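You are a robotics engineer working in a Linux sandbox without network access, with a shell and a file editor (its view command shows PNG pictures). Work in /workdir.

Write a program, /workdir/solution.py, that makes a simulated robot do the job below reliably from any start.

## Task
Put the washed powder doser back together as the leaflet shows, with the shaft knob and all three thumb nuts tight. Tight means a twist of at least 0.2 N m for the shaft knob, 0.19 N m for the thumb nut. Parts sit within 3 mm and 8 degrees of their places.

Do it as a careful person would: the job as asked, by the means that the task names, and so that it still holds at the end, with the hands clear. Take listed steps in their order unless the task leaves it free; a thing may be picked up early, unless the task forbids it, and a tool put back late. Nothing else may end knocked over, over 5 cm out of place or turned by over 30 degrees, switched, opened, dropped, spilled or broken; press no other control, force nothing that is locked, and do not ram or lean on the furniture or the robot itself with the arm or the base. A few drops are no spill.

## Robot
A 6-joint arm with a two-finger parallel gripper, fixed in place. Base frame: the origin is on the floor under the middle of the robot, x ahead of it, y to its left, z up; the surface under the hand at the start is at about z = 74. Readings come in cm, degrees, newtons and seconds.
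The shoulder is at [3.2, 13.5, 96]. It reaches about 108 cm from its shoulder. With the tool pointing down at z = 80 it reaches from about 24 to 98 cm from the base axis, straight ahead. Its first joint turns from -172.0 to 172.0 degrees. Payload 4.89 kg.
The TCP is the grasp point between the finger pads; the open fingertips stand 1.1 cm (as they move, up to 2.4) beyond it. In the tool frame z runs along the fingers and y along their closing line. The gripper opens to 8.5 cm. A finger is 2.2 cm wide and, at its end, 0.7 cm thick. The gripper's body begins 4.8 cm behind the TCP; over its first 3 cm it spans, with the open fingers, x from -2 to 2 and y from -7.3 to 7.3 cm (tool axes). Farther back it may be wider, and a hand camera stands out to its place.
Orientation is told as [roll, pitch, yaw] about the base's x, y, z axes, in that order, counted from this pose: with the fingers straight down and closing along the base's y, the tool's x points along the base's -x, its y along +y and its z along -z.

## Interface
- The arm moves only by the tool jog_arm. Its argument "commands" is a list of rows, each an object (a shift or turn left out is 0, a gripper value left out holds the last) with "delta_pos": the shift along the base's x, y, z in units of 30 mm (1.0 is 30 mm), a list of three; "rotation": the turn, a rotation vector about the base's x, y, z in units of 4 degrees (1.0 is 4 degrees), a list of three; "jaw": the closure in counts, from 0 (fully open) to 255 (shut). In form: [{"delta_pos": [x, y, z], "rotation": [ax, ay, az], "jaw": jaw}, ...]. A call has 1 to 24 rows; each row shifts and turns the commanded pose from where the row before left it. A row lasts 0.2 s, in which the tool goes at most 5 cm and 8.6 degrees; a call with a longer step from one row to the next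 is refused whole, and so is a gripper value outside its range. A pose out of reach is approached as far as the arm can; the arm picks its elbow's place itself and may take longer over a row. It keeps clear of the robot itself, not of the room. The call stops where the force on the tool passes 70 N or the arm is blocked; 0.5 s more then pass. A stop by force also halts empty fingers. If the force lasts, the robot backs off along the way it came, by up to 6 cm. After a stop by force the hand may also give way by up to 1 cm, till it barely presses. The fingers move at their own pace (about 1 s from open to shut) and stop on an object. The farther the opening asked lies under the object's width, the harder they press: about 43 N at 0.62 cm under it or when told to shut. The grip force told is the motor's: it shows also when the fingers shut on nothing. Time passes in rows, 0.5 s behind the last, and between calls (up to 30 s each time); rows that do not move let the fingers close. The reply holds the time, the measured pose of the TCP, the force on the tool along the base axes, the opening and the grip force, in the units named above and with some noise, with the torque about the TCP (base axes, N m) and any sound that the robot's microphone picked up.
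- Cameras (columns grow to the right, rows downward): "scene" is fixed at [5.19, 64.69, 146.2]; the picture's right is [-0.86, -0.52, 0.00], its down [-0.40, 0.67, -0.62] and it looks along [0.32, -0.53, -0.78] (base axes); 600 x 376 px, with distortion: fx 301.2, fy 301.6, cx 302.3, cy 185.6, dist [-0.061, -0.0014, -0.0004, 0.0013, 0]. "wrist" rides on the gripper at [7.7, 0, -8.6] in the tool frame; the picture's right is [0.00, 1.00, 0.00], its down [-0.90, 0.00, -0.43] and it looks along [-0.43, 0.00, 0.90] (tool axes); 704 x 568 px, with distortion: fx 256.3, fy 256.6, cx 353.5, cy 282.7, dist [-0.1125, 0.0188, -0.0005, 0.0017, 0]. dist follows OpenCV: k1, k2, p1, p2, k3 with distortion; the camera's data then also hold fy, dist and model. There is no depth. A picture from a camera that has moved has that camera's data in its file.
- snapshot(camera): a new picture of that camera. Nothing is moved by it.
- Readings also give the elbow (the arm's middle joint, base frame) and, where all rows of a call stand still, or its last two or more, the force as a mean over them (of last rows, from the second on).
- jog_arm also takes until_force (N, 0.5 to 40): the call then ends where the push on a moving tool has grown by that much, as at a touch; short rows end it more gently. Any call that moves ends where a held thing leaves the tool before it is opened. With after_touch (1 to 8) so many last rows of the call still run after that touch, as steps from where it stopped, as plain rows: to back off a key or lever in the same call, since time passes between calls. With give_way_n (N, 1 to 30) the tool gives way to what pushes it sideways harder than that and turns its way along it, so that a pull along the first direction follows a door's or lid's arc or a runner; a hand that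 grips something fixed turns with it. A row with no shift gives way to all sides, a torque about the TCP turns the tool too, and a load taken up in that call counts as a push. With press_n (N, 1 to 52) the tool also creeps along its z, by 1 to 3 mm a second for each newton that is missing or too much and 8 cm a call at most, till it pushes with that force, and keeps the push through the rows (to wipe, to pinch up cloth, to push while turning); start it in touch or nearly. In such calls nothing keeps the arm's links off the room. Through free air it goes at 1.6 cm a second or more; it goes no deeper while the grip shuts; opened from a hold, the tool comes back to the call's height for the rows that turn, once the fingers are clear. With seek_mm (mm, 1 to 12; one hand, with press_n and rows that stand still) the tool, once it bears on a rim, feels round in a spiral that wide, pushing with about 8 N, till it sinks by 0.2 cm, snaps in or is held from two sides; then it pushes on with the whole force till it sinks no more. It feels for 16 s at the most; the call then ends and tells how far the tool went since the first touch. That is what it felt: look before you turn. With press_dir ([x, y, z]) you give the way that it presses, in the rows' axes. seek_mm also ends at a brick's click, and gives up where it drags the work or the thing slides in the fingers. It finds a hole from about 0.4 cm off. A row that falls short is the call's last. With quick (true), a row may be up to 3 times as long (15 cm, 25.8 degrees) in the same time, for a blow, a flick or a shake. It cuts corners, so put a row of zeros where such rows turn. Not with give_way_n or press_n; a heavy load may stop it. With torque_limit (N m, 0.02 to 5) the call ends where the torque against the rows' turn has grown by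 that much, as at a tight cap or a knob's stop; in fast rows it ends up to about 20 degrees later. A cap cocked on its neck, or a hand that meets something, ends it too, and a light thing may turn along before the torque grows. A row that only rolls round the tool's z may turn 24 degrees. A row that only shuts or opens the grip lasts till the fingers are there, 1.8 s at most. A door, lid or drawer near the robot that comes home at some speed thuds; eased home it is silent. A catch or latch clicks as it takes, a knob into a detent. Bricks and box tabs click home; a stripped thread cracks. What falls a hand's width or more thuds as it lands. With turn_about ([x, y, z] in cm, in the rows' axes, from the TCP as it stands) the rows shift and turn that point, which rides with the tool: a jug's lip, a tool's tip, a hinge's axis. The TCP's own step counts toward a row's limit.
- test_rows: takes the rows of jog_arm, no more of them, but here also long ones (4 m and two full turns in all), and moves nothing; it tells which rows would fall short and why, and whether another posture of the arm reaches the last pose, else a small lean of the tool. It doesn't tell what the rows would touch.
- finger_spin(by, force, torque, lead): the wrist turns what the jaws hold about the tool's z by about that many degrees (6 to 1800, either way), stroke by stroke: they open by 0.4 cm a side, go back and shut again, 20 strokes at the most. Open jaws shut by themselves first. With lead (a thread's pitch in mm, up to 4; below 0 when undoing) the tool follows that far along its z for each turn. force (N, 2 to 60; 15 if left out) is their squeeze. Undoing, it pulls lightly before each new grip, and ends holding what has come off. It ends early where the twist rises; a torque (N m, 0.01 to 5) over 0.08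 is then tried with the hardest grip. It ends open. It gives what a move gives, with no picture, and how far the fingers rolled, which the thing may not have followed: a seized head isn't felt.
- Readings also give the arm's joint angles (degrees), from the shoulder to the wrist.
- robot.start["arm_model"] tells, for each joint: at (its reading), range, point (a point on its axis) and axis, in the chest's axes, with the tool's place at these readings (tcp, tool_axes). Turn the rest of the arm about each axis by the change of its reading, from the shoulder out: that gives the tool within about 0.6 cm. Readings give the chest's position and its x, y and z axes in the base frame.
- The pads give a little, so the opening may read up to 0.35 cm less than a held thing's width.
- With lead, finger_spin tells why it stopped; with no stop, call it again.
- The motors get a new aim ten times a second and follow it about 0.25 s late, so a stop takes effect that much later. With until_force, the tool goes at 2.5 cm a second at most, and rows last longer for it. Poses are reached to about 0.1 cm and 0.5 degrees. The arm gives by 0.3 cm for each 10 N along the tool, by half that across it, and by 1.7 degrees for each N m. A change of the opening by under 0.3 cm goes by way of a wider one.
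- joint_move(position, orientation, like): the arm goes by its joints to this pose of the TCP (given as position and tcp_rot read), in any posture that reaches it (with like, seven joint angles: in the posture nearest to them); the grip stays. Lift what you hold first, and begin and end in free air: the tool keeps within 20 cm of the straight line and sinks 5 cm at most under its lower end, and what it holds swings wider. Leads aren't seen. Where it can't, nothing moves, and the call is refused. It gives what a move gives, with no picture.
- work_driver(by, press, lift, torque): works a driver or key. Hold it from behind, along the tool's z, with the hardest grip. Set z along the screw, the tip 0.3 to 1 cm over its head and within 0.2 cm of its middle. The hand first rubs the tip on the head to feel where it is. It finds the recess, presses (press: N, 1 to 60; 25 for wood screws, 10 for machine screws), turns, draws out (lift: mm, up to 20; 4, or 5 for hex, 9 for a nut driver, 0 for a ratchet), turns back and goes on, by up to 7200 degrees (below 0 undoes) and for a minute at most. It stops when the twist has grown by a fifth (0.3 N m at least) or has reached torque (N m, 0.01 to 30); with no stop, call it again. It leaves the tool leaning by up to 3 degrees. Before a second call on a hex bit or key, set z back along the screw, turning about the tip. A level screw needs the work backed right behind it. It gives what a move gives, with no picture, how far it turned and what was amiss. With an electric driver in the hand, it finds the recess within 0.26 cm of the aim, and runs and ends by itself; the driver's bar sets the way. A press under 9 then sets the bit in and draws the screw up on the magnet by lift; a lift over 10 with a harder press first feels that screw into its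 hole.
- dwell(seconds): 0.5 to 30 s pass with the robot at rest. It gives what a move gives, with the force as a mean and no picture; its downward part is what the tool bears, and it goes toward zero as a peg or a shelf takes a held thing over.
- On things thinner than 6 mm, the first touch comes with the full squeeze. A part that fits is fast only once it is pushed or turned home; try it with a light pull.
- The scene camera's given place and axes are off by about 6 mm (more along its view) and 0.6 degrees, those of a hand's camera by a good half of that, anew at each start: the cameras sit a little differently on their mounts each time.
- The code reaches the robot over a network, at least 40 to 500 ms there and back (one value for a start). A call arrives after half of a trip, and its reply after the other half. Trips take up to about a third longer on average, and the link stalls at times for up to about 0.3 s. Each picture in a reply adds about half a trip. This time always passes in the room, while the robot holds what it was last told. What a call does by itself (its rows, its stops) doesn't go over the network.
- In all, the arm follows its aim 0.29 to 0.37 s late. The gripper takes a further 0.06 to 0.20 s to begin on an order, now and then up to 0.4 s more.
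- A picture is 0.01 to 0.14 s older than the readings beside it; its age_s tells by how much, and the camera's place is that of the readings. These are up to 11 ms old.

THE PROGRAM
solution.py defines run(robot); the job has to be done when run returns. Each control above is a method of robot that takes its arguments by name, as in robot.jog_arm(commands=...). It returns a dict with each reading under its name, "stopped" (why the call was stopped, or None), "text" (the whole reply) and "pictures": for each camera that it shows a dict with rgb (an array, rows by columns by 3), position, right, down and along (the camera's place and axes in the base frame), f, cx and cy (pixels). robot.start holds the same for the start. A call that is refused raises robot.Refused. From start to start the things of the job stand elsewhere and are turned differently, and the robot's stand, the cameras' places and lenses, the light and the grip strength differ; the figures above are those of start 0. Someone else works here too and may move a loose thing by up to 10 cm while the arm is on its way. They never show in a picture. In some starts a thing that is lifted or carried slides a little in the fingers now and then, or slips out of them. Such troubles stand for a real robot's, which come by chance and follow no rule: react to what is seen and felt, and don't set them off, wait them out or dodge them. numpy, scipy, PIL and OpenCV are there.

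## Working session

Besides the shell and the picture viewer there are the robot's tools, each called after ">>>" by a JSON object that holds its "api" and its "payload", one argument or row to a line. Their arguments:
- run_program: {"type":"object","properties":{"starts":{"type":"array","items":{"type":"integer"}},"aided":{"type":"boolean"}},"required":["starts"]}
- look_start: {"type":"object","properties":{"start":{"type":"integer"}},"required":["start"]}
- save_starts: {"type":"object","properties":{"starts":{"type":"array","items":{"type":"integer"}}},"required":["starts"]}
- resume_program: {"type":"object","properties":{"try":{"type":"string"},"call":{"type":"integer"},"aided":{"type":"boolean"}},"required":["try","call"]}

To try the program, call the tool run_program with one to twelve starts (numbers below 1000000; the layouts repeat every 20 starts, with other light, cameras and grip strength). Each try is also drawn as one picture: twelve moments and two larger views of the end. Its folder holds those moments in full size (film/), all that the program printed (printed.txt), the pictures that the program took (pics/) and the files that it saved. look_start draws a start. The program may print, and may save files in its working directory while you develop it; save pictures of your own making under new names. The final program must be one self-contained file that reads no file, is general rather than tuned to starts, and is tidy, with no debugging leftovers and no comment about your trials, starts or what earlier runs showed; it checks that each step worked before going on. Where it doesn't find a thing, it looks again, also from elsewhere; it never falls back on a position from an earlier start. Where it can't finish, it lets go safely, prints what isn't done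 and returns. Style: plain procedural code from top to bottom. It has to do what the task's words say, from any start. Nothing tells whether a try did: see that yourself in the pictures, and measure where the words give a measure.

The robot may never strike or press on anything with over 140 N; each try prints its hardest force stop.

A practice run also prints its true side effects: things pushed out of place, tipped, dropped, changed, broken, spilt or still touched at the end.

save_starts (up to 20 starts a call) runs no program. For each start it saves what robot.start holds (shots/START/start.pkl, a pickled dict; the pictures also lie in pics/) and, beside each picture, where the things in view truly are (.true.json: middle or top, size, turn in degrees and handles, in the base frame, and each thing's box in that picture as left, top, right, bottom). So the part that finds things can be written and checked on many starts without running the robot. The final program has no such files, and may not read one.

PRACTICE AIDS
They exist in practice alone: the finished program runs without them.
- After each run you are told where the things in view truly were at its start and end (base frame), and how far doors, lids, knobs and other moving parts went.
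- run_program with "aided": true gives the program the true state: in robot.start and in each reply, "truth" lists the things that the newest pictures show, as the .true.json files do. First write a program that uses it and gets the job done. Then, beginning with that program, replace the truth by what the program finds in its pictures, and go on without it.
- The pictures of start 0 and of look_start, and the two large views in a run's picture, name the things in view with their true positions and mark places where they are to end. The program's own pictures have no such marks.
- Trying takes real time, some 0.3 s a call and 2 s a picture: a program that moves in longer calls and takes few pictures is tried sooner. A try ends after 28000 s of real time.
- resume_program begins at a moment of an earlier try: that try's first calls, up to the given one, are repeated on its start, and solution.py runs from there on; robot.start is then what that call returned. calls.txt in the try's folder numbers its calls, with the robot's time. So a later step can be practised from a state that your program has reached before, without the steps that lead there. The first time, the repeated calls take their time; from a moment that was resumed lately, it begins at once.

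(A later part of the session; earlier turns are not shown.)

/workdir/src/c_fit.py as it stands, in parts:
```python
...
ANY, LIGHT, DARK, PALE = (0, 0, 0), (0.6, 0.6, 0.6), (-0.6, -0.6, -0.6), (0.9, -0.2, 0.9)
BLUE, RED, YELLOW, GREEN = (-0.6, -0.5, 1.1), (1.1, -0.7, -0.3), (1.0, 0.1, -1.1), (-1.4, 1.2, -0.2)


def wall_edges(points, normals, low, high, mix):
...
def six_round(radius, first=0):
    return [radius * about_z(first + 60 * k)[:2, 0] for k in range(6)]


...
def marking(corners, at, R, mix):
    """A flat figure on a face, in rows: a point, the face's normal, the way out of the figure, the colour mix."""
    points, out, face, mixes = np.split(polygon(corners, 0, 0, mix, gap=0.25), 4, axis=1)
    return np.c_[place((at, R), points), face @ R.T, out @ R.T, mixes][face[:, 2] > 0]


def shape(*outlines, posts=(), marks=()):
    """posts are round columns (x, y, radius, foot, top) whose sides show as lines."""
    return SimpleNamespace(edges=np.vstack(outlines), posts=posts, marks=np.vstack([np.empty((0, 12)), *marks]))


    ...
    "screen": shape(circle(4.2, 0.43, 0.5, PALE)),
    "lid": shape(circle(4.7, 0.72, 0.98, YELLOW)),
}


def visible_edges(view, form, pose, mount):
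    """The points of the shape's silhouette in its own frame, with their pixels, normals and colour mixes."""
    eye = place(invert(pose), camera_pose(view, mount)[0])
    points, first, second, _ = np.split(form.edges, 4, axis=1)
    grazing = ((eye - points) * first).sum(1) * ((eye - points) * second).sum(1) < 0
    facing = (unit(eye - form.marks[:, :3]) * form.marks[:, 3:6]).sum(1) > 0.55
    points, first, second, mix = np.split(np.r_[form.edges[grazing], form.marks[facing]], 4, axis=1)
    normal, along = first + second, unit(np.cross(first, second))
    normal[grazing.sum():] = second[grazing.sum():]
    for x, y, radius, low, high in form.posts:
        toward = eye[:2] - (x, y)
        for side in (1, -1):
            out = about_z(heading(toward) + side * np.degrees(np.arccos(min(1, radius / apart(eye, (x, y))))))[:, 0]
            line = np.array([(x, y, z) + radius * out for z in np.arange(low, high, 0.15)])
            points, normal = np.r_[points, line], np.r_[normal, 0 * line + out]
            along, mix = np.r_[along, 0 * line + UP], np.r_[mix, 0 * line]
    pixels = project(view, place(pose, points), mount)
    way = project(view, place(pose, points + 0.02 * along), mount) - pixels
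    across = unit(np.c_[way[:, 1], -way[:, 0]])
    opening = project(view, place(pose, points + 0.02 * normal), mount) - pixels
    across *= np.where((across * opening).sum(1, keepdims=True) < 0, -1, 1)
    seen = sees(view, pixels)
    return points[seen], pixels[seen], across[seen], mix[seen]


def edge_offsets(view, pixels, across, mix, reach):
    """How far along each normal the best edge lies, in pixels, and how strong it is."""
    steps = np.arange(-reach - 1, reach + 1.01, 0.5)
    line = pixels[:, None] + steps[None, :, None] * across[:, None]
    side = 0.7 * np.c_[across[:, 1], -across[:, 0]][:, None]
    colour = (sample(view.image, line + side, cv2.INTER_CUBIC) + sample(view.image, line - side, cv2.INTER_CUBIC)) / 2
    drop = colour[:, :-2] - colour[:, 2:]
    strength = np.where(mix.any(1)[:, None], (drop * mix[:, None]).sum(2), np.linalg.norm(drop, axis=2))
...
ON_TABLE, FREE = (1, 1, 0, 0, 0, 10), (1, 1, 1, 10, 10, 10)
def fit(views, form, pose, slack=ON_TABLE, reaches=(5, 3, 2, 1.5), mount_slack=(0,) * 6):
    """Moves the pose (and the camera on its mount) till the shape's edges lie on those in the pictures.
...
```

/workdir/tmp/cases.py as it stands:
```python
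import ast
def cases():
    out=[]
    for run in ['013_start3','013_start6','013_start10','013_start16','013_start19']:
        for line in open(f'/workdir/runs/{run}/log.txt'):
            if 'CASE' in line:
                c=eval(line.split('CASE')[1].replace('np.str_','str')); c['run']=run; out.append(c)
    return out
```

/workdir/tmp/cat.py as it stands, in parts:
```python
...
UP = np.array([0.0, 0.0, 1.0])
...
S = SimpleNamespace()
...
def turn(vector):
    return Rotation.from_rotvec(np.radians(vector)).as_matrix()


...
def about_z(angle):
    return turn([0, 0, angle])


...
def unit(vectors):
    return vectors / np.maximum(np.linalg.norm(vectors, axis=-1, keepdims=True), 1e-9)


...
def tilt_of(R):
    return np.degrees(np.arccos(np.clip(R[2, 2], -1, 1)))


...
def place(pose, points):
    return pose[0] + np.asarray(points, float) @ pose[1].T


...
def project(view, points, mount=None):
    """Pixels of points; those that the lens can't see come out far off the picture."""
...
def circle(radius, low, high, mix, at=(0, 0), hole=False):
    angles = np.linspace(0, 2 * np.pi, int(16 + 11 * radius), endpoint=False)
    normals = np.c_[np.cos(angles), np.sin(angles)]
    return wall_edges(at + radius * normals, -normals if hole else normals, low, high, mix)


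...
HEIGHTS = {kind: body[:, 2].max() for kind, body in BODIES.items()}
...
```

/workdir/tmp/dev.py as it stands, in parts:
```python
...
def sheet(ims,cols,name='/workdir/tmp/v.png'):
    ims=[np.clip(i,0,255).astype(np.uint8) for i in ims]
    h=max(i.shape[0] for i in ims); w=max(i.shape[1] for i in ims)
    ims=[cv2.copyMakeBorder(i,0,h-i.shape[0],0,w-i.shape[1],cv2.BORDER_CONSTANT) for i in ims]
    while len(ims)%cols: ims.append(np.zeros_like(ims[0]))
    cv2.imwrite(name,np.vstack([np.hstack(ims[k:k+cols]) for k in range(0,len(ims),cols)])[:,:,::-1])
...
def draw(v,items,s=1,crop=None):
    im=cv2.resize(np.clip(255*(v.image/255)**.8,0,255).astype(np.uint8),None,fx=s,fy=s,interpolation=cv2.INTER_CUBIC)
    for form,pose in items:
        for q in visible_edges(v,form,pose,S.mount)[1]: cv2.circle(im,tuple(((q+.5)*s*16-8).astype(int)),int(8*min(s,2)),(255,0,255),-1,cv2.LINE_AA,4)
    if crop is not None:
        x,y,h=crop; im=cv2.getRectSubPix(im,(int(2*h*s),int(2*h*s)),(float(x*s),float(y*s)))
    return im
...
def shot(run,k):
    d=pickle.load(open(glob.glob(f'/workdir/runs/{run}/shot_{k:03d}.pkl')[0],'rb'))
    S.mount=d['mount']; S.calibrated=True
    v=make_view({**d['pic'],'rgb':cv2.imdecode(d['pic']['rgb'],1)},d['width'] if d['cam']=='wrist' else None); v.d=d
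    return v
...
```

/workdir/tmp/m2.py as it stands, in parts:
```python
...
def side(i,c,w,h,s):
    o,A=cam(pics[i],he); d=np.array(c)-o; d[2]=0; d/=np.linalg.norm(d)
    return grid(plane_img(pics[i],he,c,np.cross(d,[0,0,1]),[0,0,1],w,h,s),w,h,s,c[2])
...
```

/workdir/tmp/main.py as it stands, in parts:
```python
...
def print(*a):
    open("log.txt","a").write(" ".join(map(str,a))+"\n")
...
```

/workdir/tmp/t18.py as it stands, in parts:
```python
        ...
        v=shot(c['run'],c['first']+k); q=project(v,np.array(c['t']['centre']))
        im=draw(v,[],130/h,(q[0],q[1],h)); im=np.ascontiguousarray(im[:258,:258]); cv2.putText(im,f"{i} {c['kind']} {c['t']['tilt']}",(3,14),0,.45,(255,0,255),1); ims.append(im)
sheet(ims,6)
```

View /workdir/tmp/va.png

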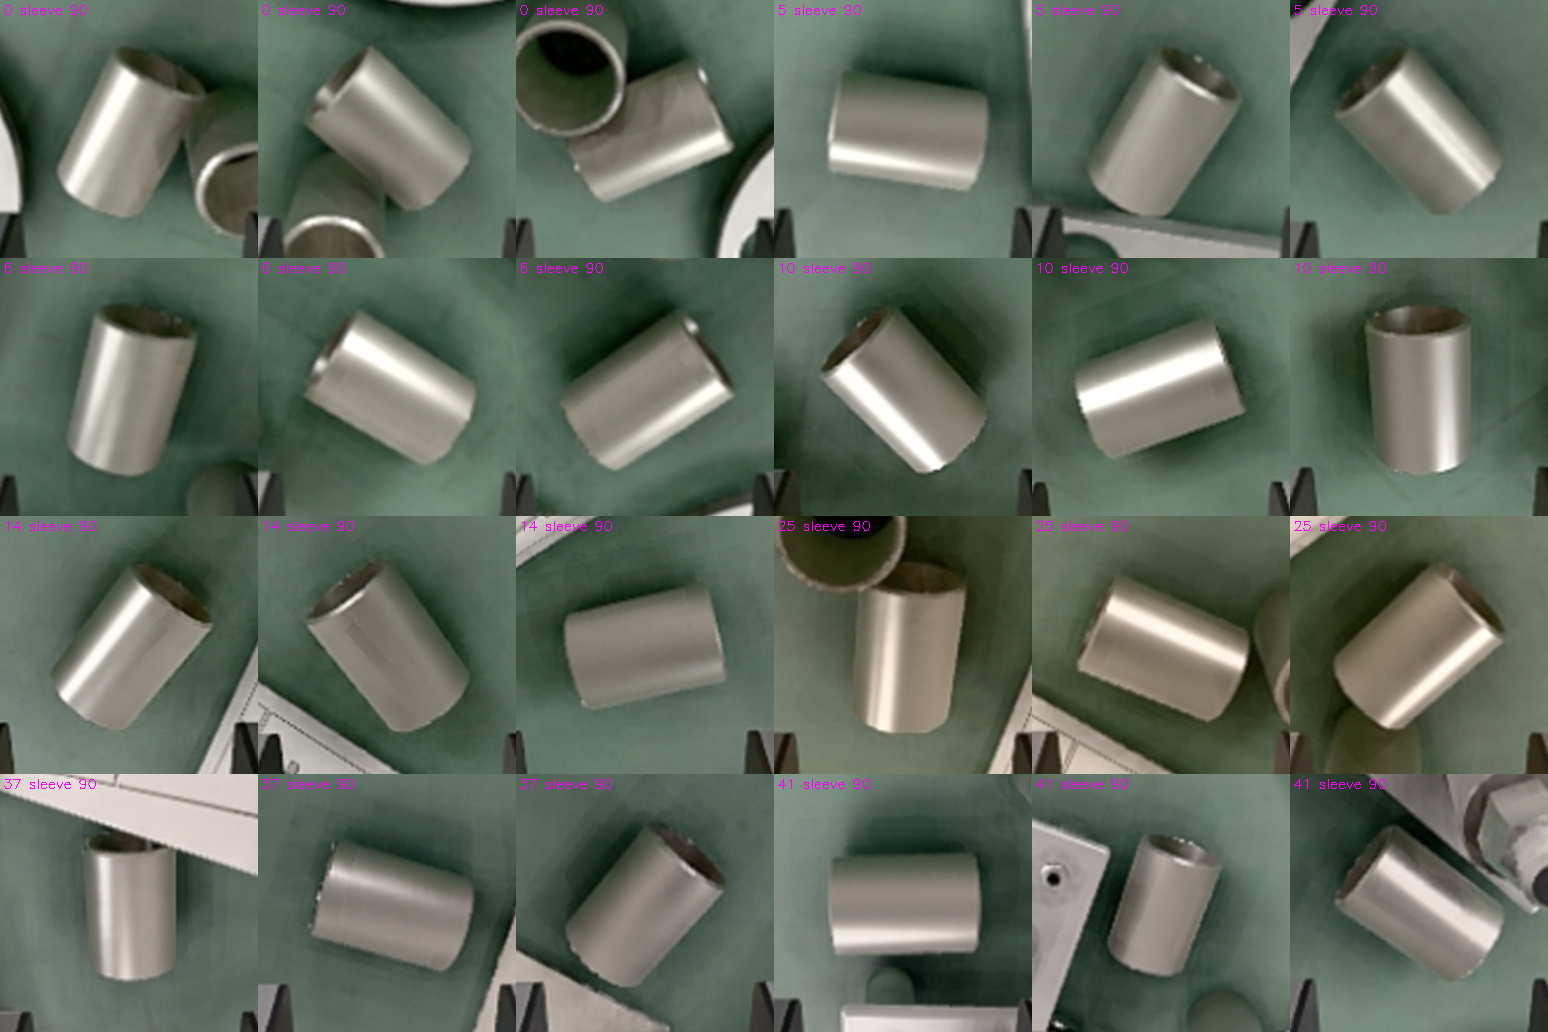

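View /workdir/tmp/vb.png

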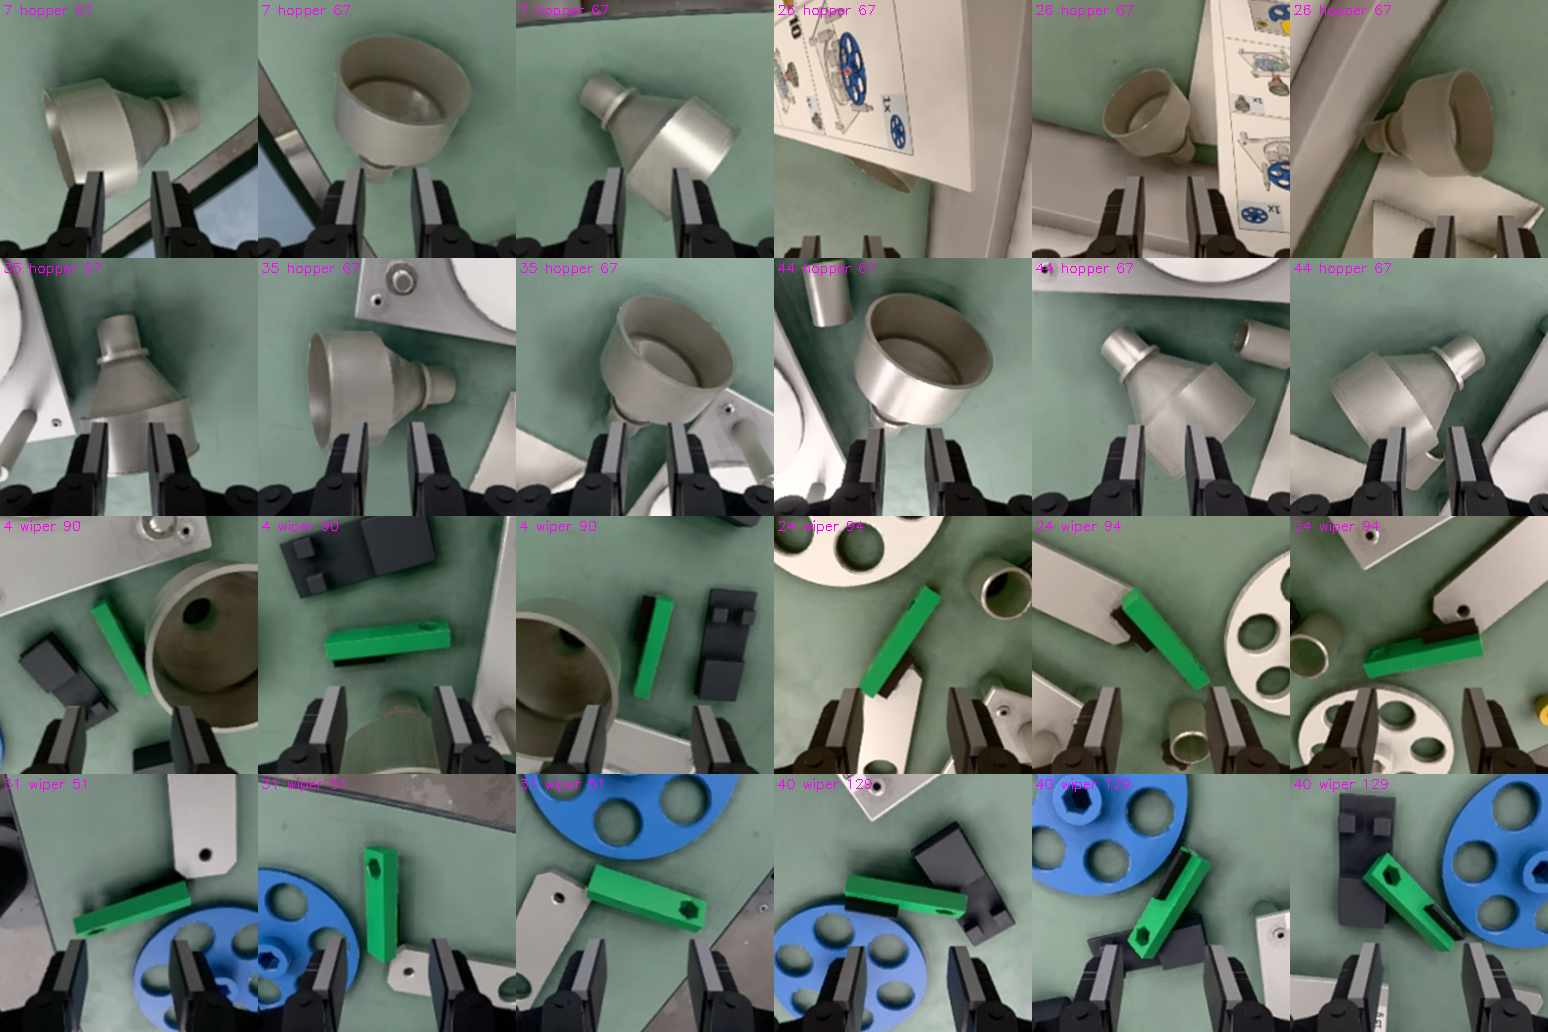

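```bash
cd /workdir; cat > tmp/t19.py <<'E'
exec(open('/workdir/tmp/dev.py').read()); exec(open('/workdir/tmp/cases.py').read())
C=cases(); ims=[]
for i,k in ((6,5),(10,4),(10,5),(14,5),(41,3),(37,4),(5,3),(25,4)):
    c=C[i]; h=42
    v=shot(c['run'],c['first']+k); q=project(v,np.array(c['t']['centre']))
    im=draw(v,[],190/h,(q[0],q[1],h)).astype(np.float32)
    im=np.clip((im-im.mean())*2+128,0,255).astype(np.uint8); im=np.ascontiguousarray(im[:378,:378])
    e=project(v,np.array(c['t']['centre'])+3*about_z(c['t']['yaw'])[:,0])-q
    cv2.circle(im,tuple((190+e*190/h*.9).astype(int)),5,(255,0,0),-1); ims.append(im)
sheet(ims,4)
E
python3 tmp/t19.py
```

```text
(no output)
```

View /workdir/tmp/v.png

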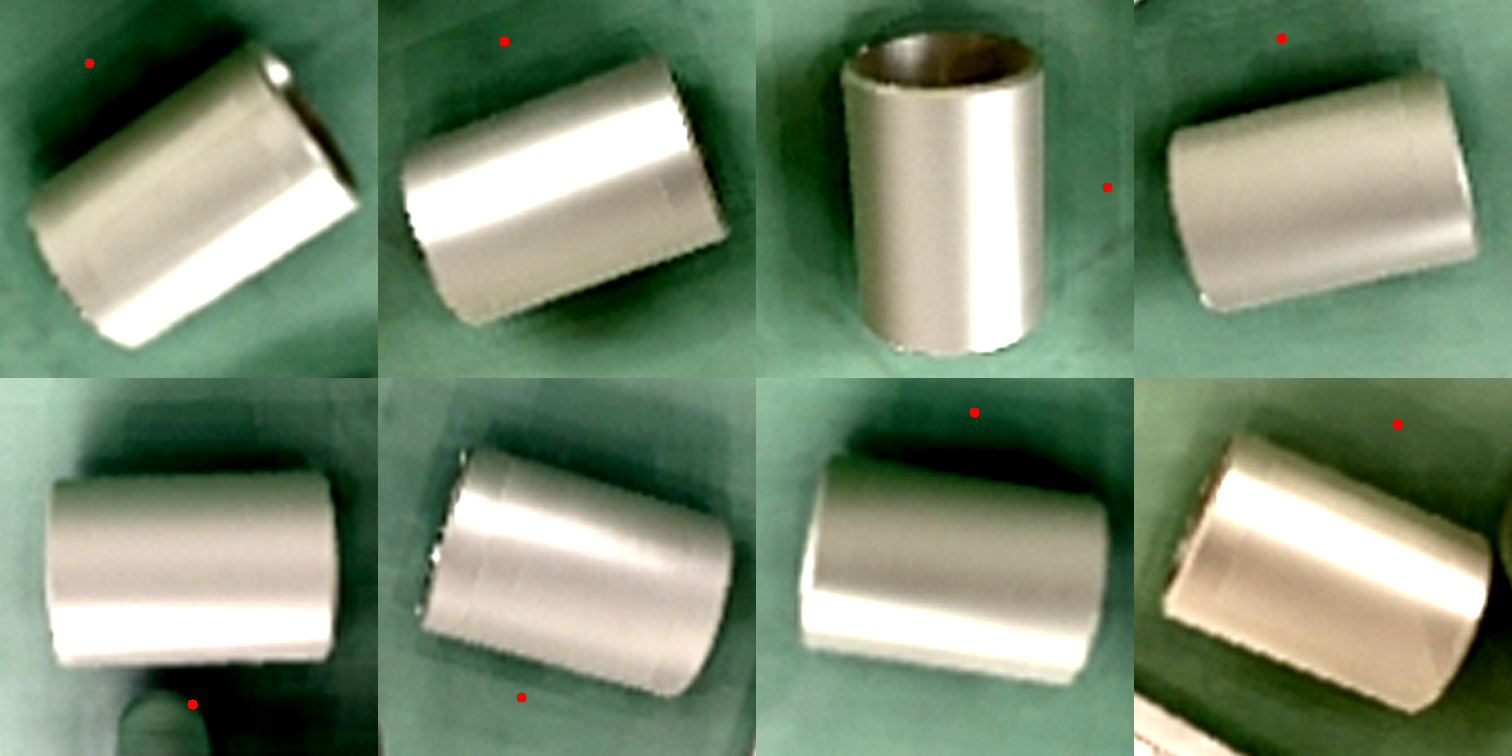

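```bash
cd /workdir; cp -r src old/src_2; python3 - <<'E'
import re
p='src/c_fit.py'; s=open(p).read()
s=s.replace('''def shape(*outlines, posts=(), marks=()):
    """posts are round columns (x, y, radius, foot, top) whose sides show as lines."""
    return SimpleNamespace(edges=np.vstack(outlines), posts=posts, marks=np.vstack([np.empty((0, 12)), *marks]))
''','''def shape(*outlines, posts=(), marks=(), pieces=()):
    """posts are round columns (x, y, radius, foot, top); pieces are convex bodies (corners, colour mix)."""
    edges, marks = (np.vstack([np.empty((0, 12)), *rows]) for rows in (outlines, marks))
    return SimpleNamespace(edges=edges, posts=posts, marks=marks, pieces=pieces)


def rim(radius, count=36):
    angles = np.linspace(0, 2 * np.pi, count, endpoint=False)
    return radius * np.c_[np.cos(angles), np.sin(angles)]


def drum(*profile, at=(0, 0)):
    """The corners of a round piece, given as (radius, height) pairs."""
    return np.vstack([np.c_[at + rim(radius), np.full(36, z)] for radius, z in profile])


def round_marks(radius, height, mix):
    """A round figure on the foot and on the top of a part."""
    return [marking(rim(radius, 6), z * UP, turn([roll, 0, 0]), mix) for z, roll in ((0, 180), (height, 0))]
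''')
s=s.replace('''    "lid": shape(circle(4.7, 0.72, 0.98, YELLOW)),
}
''','''    "lid": shape(circle(4.7, 0.72, 0.98, YELLOW)),
}

# The parts that can tip over, as they look from any side.
WHOLES = {
    "sleeve": shape(pieces=[(drum((1.6, 0), (1.6, 4.6)), STEEL)]),
    "ring": shape(pieces=[(drum((1.6, 0.03), (1.6, 1.17)), RED)]),
    "nut": shape(pieces=[(drum((1.21, 0.46), (1.21, 1.57)), YELLOW), (drum((0.87, 0), (0.87, 0.5)), YELLOW)],
                 marks=round_marks(0.4, 1.6, DARK)),
    "knob": shape(pieces=[(drum((1.4, 0), (1.4, 0.8)), ANY), (drum((1.36, 0.85), (1.36, 2.15)), DARK),
                          *[(drum((0.4, 0.95), (0.4, 2.05), at=at), DARK) for at in six_round(1.24)]],
                  marks=[marking(rim(1.4, 12), 0 * UP, turn([180, 0, 0]), LIGHT)]),
    "hopper": shape(pieces=[(drum((1.6, 0), (1.6, 2.9)), STEEL), (drum((2, 2.9), (2, 3.2)), STEEL),
                            (drum((1.6, 3.2), (4.6, 7.2), (4.6, 11.3)), STEEL)]),
}


def silhouette(view, pieces, pose, mount):
    """Points on the common outline of convex pieces, in rows: the point, the way along the outline, the colour mix."""
    hulls, rows = [], []
    for corners, mix in pieces:
        pixels = project(view, place(pose, corners), mount)
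        order = cv2.convexHull(pixels.astype(np.float32), returnPoints=False)[:, 0]
        loop = np.r_[order, order[0]]
        lengths = np.r_[0, np.cumsum(np.linalg.norm(np.diff(pixels[loop], axis=0), axis=1))]
        steps = np.arange(1, lengths[-1] - 1, max(3, lengths[-1] / 80))
        here, ahead = (np.stack([np.interp(steps + k, lengths, line) for line in corners[loop].T], 1) for k in (-1, 1))
        rows.append(np.c_[(here + ahead) / 2, unit(ahead - here), np.tile(mix, (len(steps), 1))])
        hulls.append(pixels[loop])
    rows = np.vstack(rows)
    pixels, outer = project(view, place(pose, rows[:, :3]), mount), np.ones(len(rows), bool)
    for hull in hulls:
        inward = unit(np.diff(hull, axis=0))[:, ::-1] * [-1, 1]
        outer &= (pixels @ inward.T - (hull[:-1] * inward).sum(1)).min(1) < 0.5
    return rows[outer]
''')
s=s.replace('''BLUE, RED, YELLOW, GREEN = (-0.6, -0.5, 1.1), (1.1, -0.7, -0.3), (1.0, 0.1, -1.1), (-1.4, 1.2, -0.2)
''','''BLUE, RED, YELLOW, GREEN = (-0.6, -0.5, 1.1), (1.1, -0.7, -0.3), (1.0, 0.1, -1.1), (-1.4, 1.2, -0.2)
STEEL = ANY
''')
s=s.replace('''    pixels = project(view, place(pose, points), mount)
    way = project''','''    if form.pieces:
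        line, way, mixes = np.split(silhouette(view, form.pieces, pose, mount), 3, axis=1)
        points, normal = np.r_[points, line], np.r_[normal, unit(np.cross(way, line - eye))]
        along, mix = np.r_[along, way], np.r_[mix, mixes]
    pixels = project(view, place(pose, points), mount)
    way = project''')
open(p,'w').write(s)
E
cat > tmp/t20.py <<'E'
exec(open('/workdir/tmp/dev.py').read()); exec(open('/workdir/tmp/cases.py').read())
C=cases(); ims=[]
for i in map(int,sys.argv[2:]):
    c=C[i]; h=int(sys.argv[1]); kind=c['kind']; t=c['t']
    vs=[shot(c['run'],c['first']+k) for k in (3,4,5)]
    t0=time.time(); best=[]
    for yaw in range(0,360,30):
        R=about_z(yaw)@turn([0,t['tilt'],0])@about_z(yaw*7 if kind=='knob' else 0)
        g=(np.array(t['centre'])-R@(HEIGHTS[kind]/2*UP),R)
        best.append(fit(vs,WHOLES[kind],g,FREE,(10,7,5,3,2,1.5)))
    best.sort(key=lambda r:-r[2]); pose=best[0][0]
    print(i,kind,[round(b[2],2) for b in best[:6]],(place(pose,HEIGHTS[kind]/2*UP)-t['centre']).round(2),round(tilt_of(pose[1]),1),t['tilt'],best[0][3],round(time.time()-t0,1))
    for v in vs:
        q=project(v,np.array(t['centre']))
        im=draw(v,[(WHOLES[kind],pose)],130/h,(q[0],q[1],h)); im=np.ascontiguousarray(im[:258,:258]); cv2.putText(im,f"{i} {c['kind']} {c['t']['tilt']}",(3,14),0,.45,(255,0,255),1); ims.append(im)
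sheet(ims,6)
E
python3 tmp/t20.py 38 2 11 22 1 33 42 16 12
```

```text
2 knob [0.79, 0.79, 0.79, 0.79, 0.79, 0.79] [0.   0.03 0.07] 1.0 0 170 1.2
11 knob [0.76, 0.76, 0.76, 0.76, 0.76, 0.76] [ 0.03 -0.01 -0.06] 179.3 180 234 1.2
22 knob [0.67, 0.6, 0.37, 0.33, 0.3, 0.3] [-0.    0.06 -0.01] 71.5 73 166 1.2
1 nut [0.62, 0.62, 0.43, 0.4, 0.37, 0.35] [0.01 0.07 0.09] 48.8 50 129 0.7
33 nut [0.9, 0.89, 0.63, 0.51, 0.5, 0.48] [-0.05 -0.11 -0.  ] 90.6 90 104 0.7
42 nut [0.76, 0.49, 0.48, 0.48, 0.45, 0.44] [ 0.09 -0.02  0.01] 96.0 90 101 0.6
16 nut [0.79, 0.79, 0.79, 0.79, 0.79, 0.79] [-0.02 -0.06  0.04] 2.4 0 152 0.7
12 ring [1.0, 1.0, 1.0, 1.0, 1.0, 1.0] [-0.03 -0.03  0.02] 90.2 90 124 0.6
```

View /workdir/tmp/v.png

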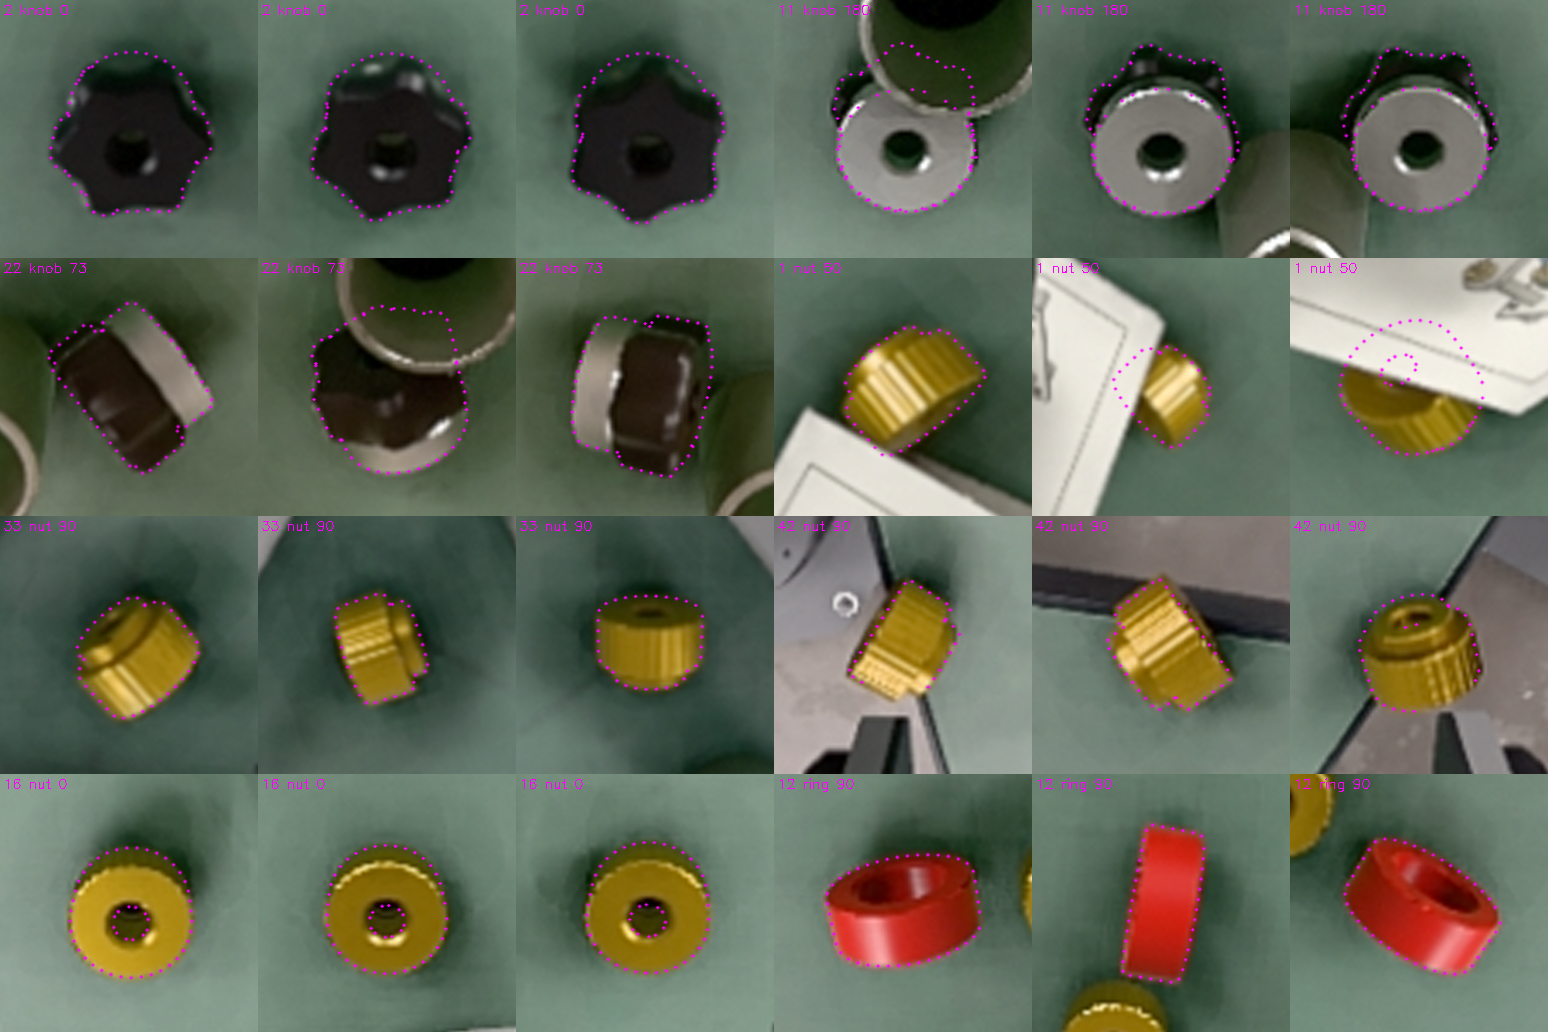

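```bash
cd /workdir; sed -i 's/round_marks(0.4, 1.6, DARK)/round_marks(0.47, 1.6, DARK)/' src/c_fit.py; python3 tmp/t20.py 55 0 5 6 10 14 25 37 41;  sed -i 's/^STEEL = ANY/STEEL = (1.0, -1.2, 0.5)/' src/c_fit.py; python3 tmp/t20.py 55 0 5 6 10 14 25 37 41; python3 tmp/t20.py 100 7 26 35 44
```

```text
0 sleeve [0.73, 0.72, 0.7, 0.7, 0.32, 0.32] [-0.08 -0.05  0.03] 89.7 90 206 1.1
5 sleeve [0.82, 0.81, 0.81, 0.79, 0.35, 0.34] [0.02 0.01 0.04] 89.8 90 210 1.1
6 sleeve [0.85, 0.85, 0.84, 0.83, 0.34, 0.32] [-0.05  0.02  0.09] 91.1 90 209 1.1
10 sleeve [0.81, 0.77, 0.76, 0.74, 0.43, 0.42] [-0.02  0.03  0.04] 89.2 90 210 0.8
14 sleeve [0.84, 0.84, 0.83, 0.83, 0.83, 0.83] [-0.04 -0.01  0.02] 89.5 90 209 0.8
25 sleeve [0.81, 0.8, 0.79, 0.77, 0.77, 0.38] [ 0.04 -0.03  0.03] 90.6 90 212 0.7
37 sleeve [0.87, 0.85, 0.84, 0.84, 0.84, 0.83] [ 0.06  0.01 -0.01] 90.6 90 199 0.8
41 sleeve [0.92, 0.91, 0.87, 0.84, 0.39, 0.36] [0.01 0.01 0.  ] 90.4 90 194 0.9
0 sleeve [0.56, 0.55, 0.55, 0.53, 0.23, 0.21] [-0.07 -0.04  0.02] 90.5 90 206 0.9
5 sleeve [0.53, 0.53, 0.53, 0.51, 0.16, 0.16] [0.02 0.02 0.05] 89.6 90 210 0.7
6 sleeve [0.65, 0.65, 0.64, 0.64, 0.2, 0.19] [-0.06  0.01  0.08] 88.7 90 209 0.7
10 sleeve [0.68, 0.67, 0.67, 0.63, 0.62, 0.62] [-0.02  0.01  0.04] 89.8 90 210 0.8
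14 sleeve [0.7, 0.69, 0.69, 0.69, 0.68, 0.68] [-0.04 -0.01  0.02] 89.8 90 209 0.7
25 sleeve [0.62, 0.62, 0.62, 0.62, 0.61, 0.61] [ 0.03 -0.07  0.04] 90.2 90 212 0.7
37 sleeve [0.63, 0.6, 0.56, 0.56, 0.56, 0.54] [ 0.05  0.   -0.01] 90.0 90 199 0.9
41 sleeve [0.73, 0.72, 0.7, 0.7, 0.37, 0.22] [ 0.01  0.01 -0.01] 89.8 90 194 0.7
7 hopper [0.25, 0.24, 0.06, 0.04, 0.04, 0.04] [-0.14  0.    0.07] 66.8 67 252 1.0
26 hopper [0.35, 0.34, 0.1, 0.08, 0.07, 0.07] [-0.06  0.1   0.07] 67.6 67 281 1.1
35 hopper [0.34, 0.33, 0.09, 0.07, 0.05, 0.05] [-0.1  -0.09 -0.02] 68.0 67 248 1.0
44 hopper [0.48, 0.19, 0.11, 0.09, 0.08, 0.05] [ 0.07 -0.06 -0.03] 67.0 67 248 1.0
```

View /workdir/tmp/v.png

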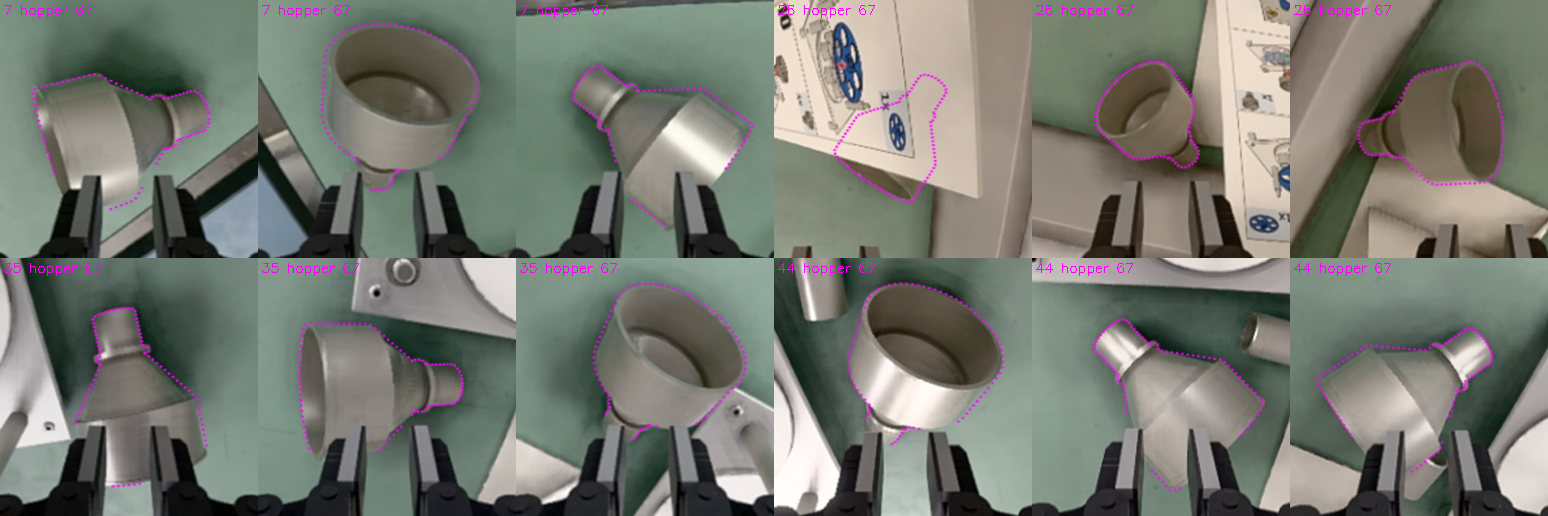

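```bash
cd /workdir; sed -i '/^STEEL = /d; s/STEEL)/ANY)/g' src/c_fit.py; cat > tmp/t21.py <<'E'
exec(open('/workdir/tmp/dev.py').read()); exec(open('/workdir/tmp/cases.py').read())
C=cases()
def prep(ids):
    D=[]
    for i in ids:
        c=C[i]; t=c['t']; kind=c['kind']; vs=[shot(c['run'],c['first']+k) for k in (3,4,5)]; best=[]
        for yaw in range(0,360,20):
            R=about_z(yaw)@turn([0,t['tilt'],0])@about_z(yaw*7 if kind=='knob' else 0)
            best.append(fit(vs,WHOLES[kind],(np.array(t['centre'])-R@(HEIGHTS[kind]/2*UP),R),FREE,(10,7,5,3,2,1.5)))
        D.append((vs,max(best,key=lambda r:r[2])[0],S.mount))
    return D
def tune(D,make,x,step=0.08):
    def sc(x):
        r=[]
        for vs,pose,m in D: S.mount=m; r.append(fit(vs,make(x),pose,FREE,(3,2,1.5))[2])
        return np.mean(r)
    x=np.array(x,float); b=sc(x); print(b)
    for it in range(4):
        for k in range(len(x)):
            for d in (step,-step):
                while True:
                    y=x.copy(); y[k]+=d; s=sc(y)
                    if s>b+0.002: x,b=y,s
                    else: break
        step*=.6; print(round(b,3),x.round(2),flush=True)
tune(prep([7,35,44]),lambda x:shape(pieces=[(drum((x[0],0),(x[0],2.9)),ANY),(drum((x[1],x[2]),(x[1],x[3])),ANY),(drum((x[4],x[3]),(x[5],x[6]),(x[5],11)),ANY),(drum((x[7],10.9),(x[7],x[8])),ANY)]),[1.55,2,2.85,3.15,1.6,4.45,7.2,4.6,11.3],.1)
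tune(prep([2,11,22,30,38]),lambda x:shape(pieces=[(drum((x[0],0),(x[0],.8)),ANY),(drum((x[1],x[2]),(x[1],x[3])),DARK),*[(drum((x[4],x[5]),(x[4],x[6]),at=at),DARK) for at in six_round(x[7])]],marks=[marking(rim(x[8],12),0*UP,turn([180,0,0]),LIGHT)]),[1.4,1.36,.85,2.15,.4,.95,2.05,1.24,1.4],.06)
tune(prep([1,33,42,16,21]),lambda x:shape(pieces=[(drum((x[0],x[1]),(x[0],x[2])),YELLOW),(drum((x[3],x[4]),(x[3],.5)),YELLOW)],marks=round_marks(x[5],1.6,DARK)),[1.21,.46,1.57,.87,0,.47],.04)
E
time python3 tmp/t21.py
```

```text
0.6827298005421957
0.757 [ 1.55  2.1   2.75  3.25  1.6   4.45  7.1   4.6  11.2 ]
0.778 [ 1.61  2.1   2.69  3.19  1.6   4.45  7.1   4.6  11.2 ]
0.787 [ 1.61  2.06  2.69  3.19  1.56  4.45  7.1   4.6  11.2 ]
0.787 [ 1.61  2.06  2.69  3.19  1.56  4.45  7.1   4.6  11.2 ]
0.7046326518058776
0.719 [1.4  1.36 0.79 2.09 0.4  0.95 2.05 1.24 1.46]
0.724 [1.4  1.36 0.75 2.09 0.4  0.95 2.05 1.24 1.46]
0.724 [1.4  1.36 0.75 2.09 0.4  0.95 2.05 1.24 1.46]
0.73 [1.4  1.36 0.75 2.09 0.41 0.95 2.06 1.24 1.46]
0.8111147046089172
0.836 [1.21 0.46 1.61 0.87 0.   0.51]
0.836 [1.21 0.46 1.61 0.87 0.   0.51]
0.839 [1.21 0.46 1.61 0.87 0.   0.5 ]
0.842 [1.21 0.46 1.61 0.87 0.01 0.5 ]
real	0m56.609s
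user	0m56.294s
sys	0m0.317s
```

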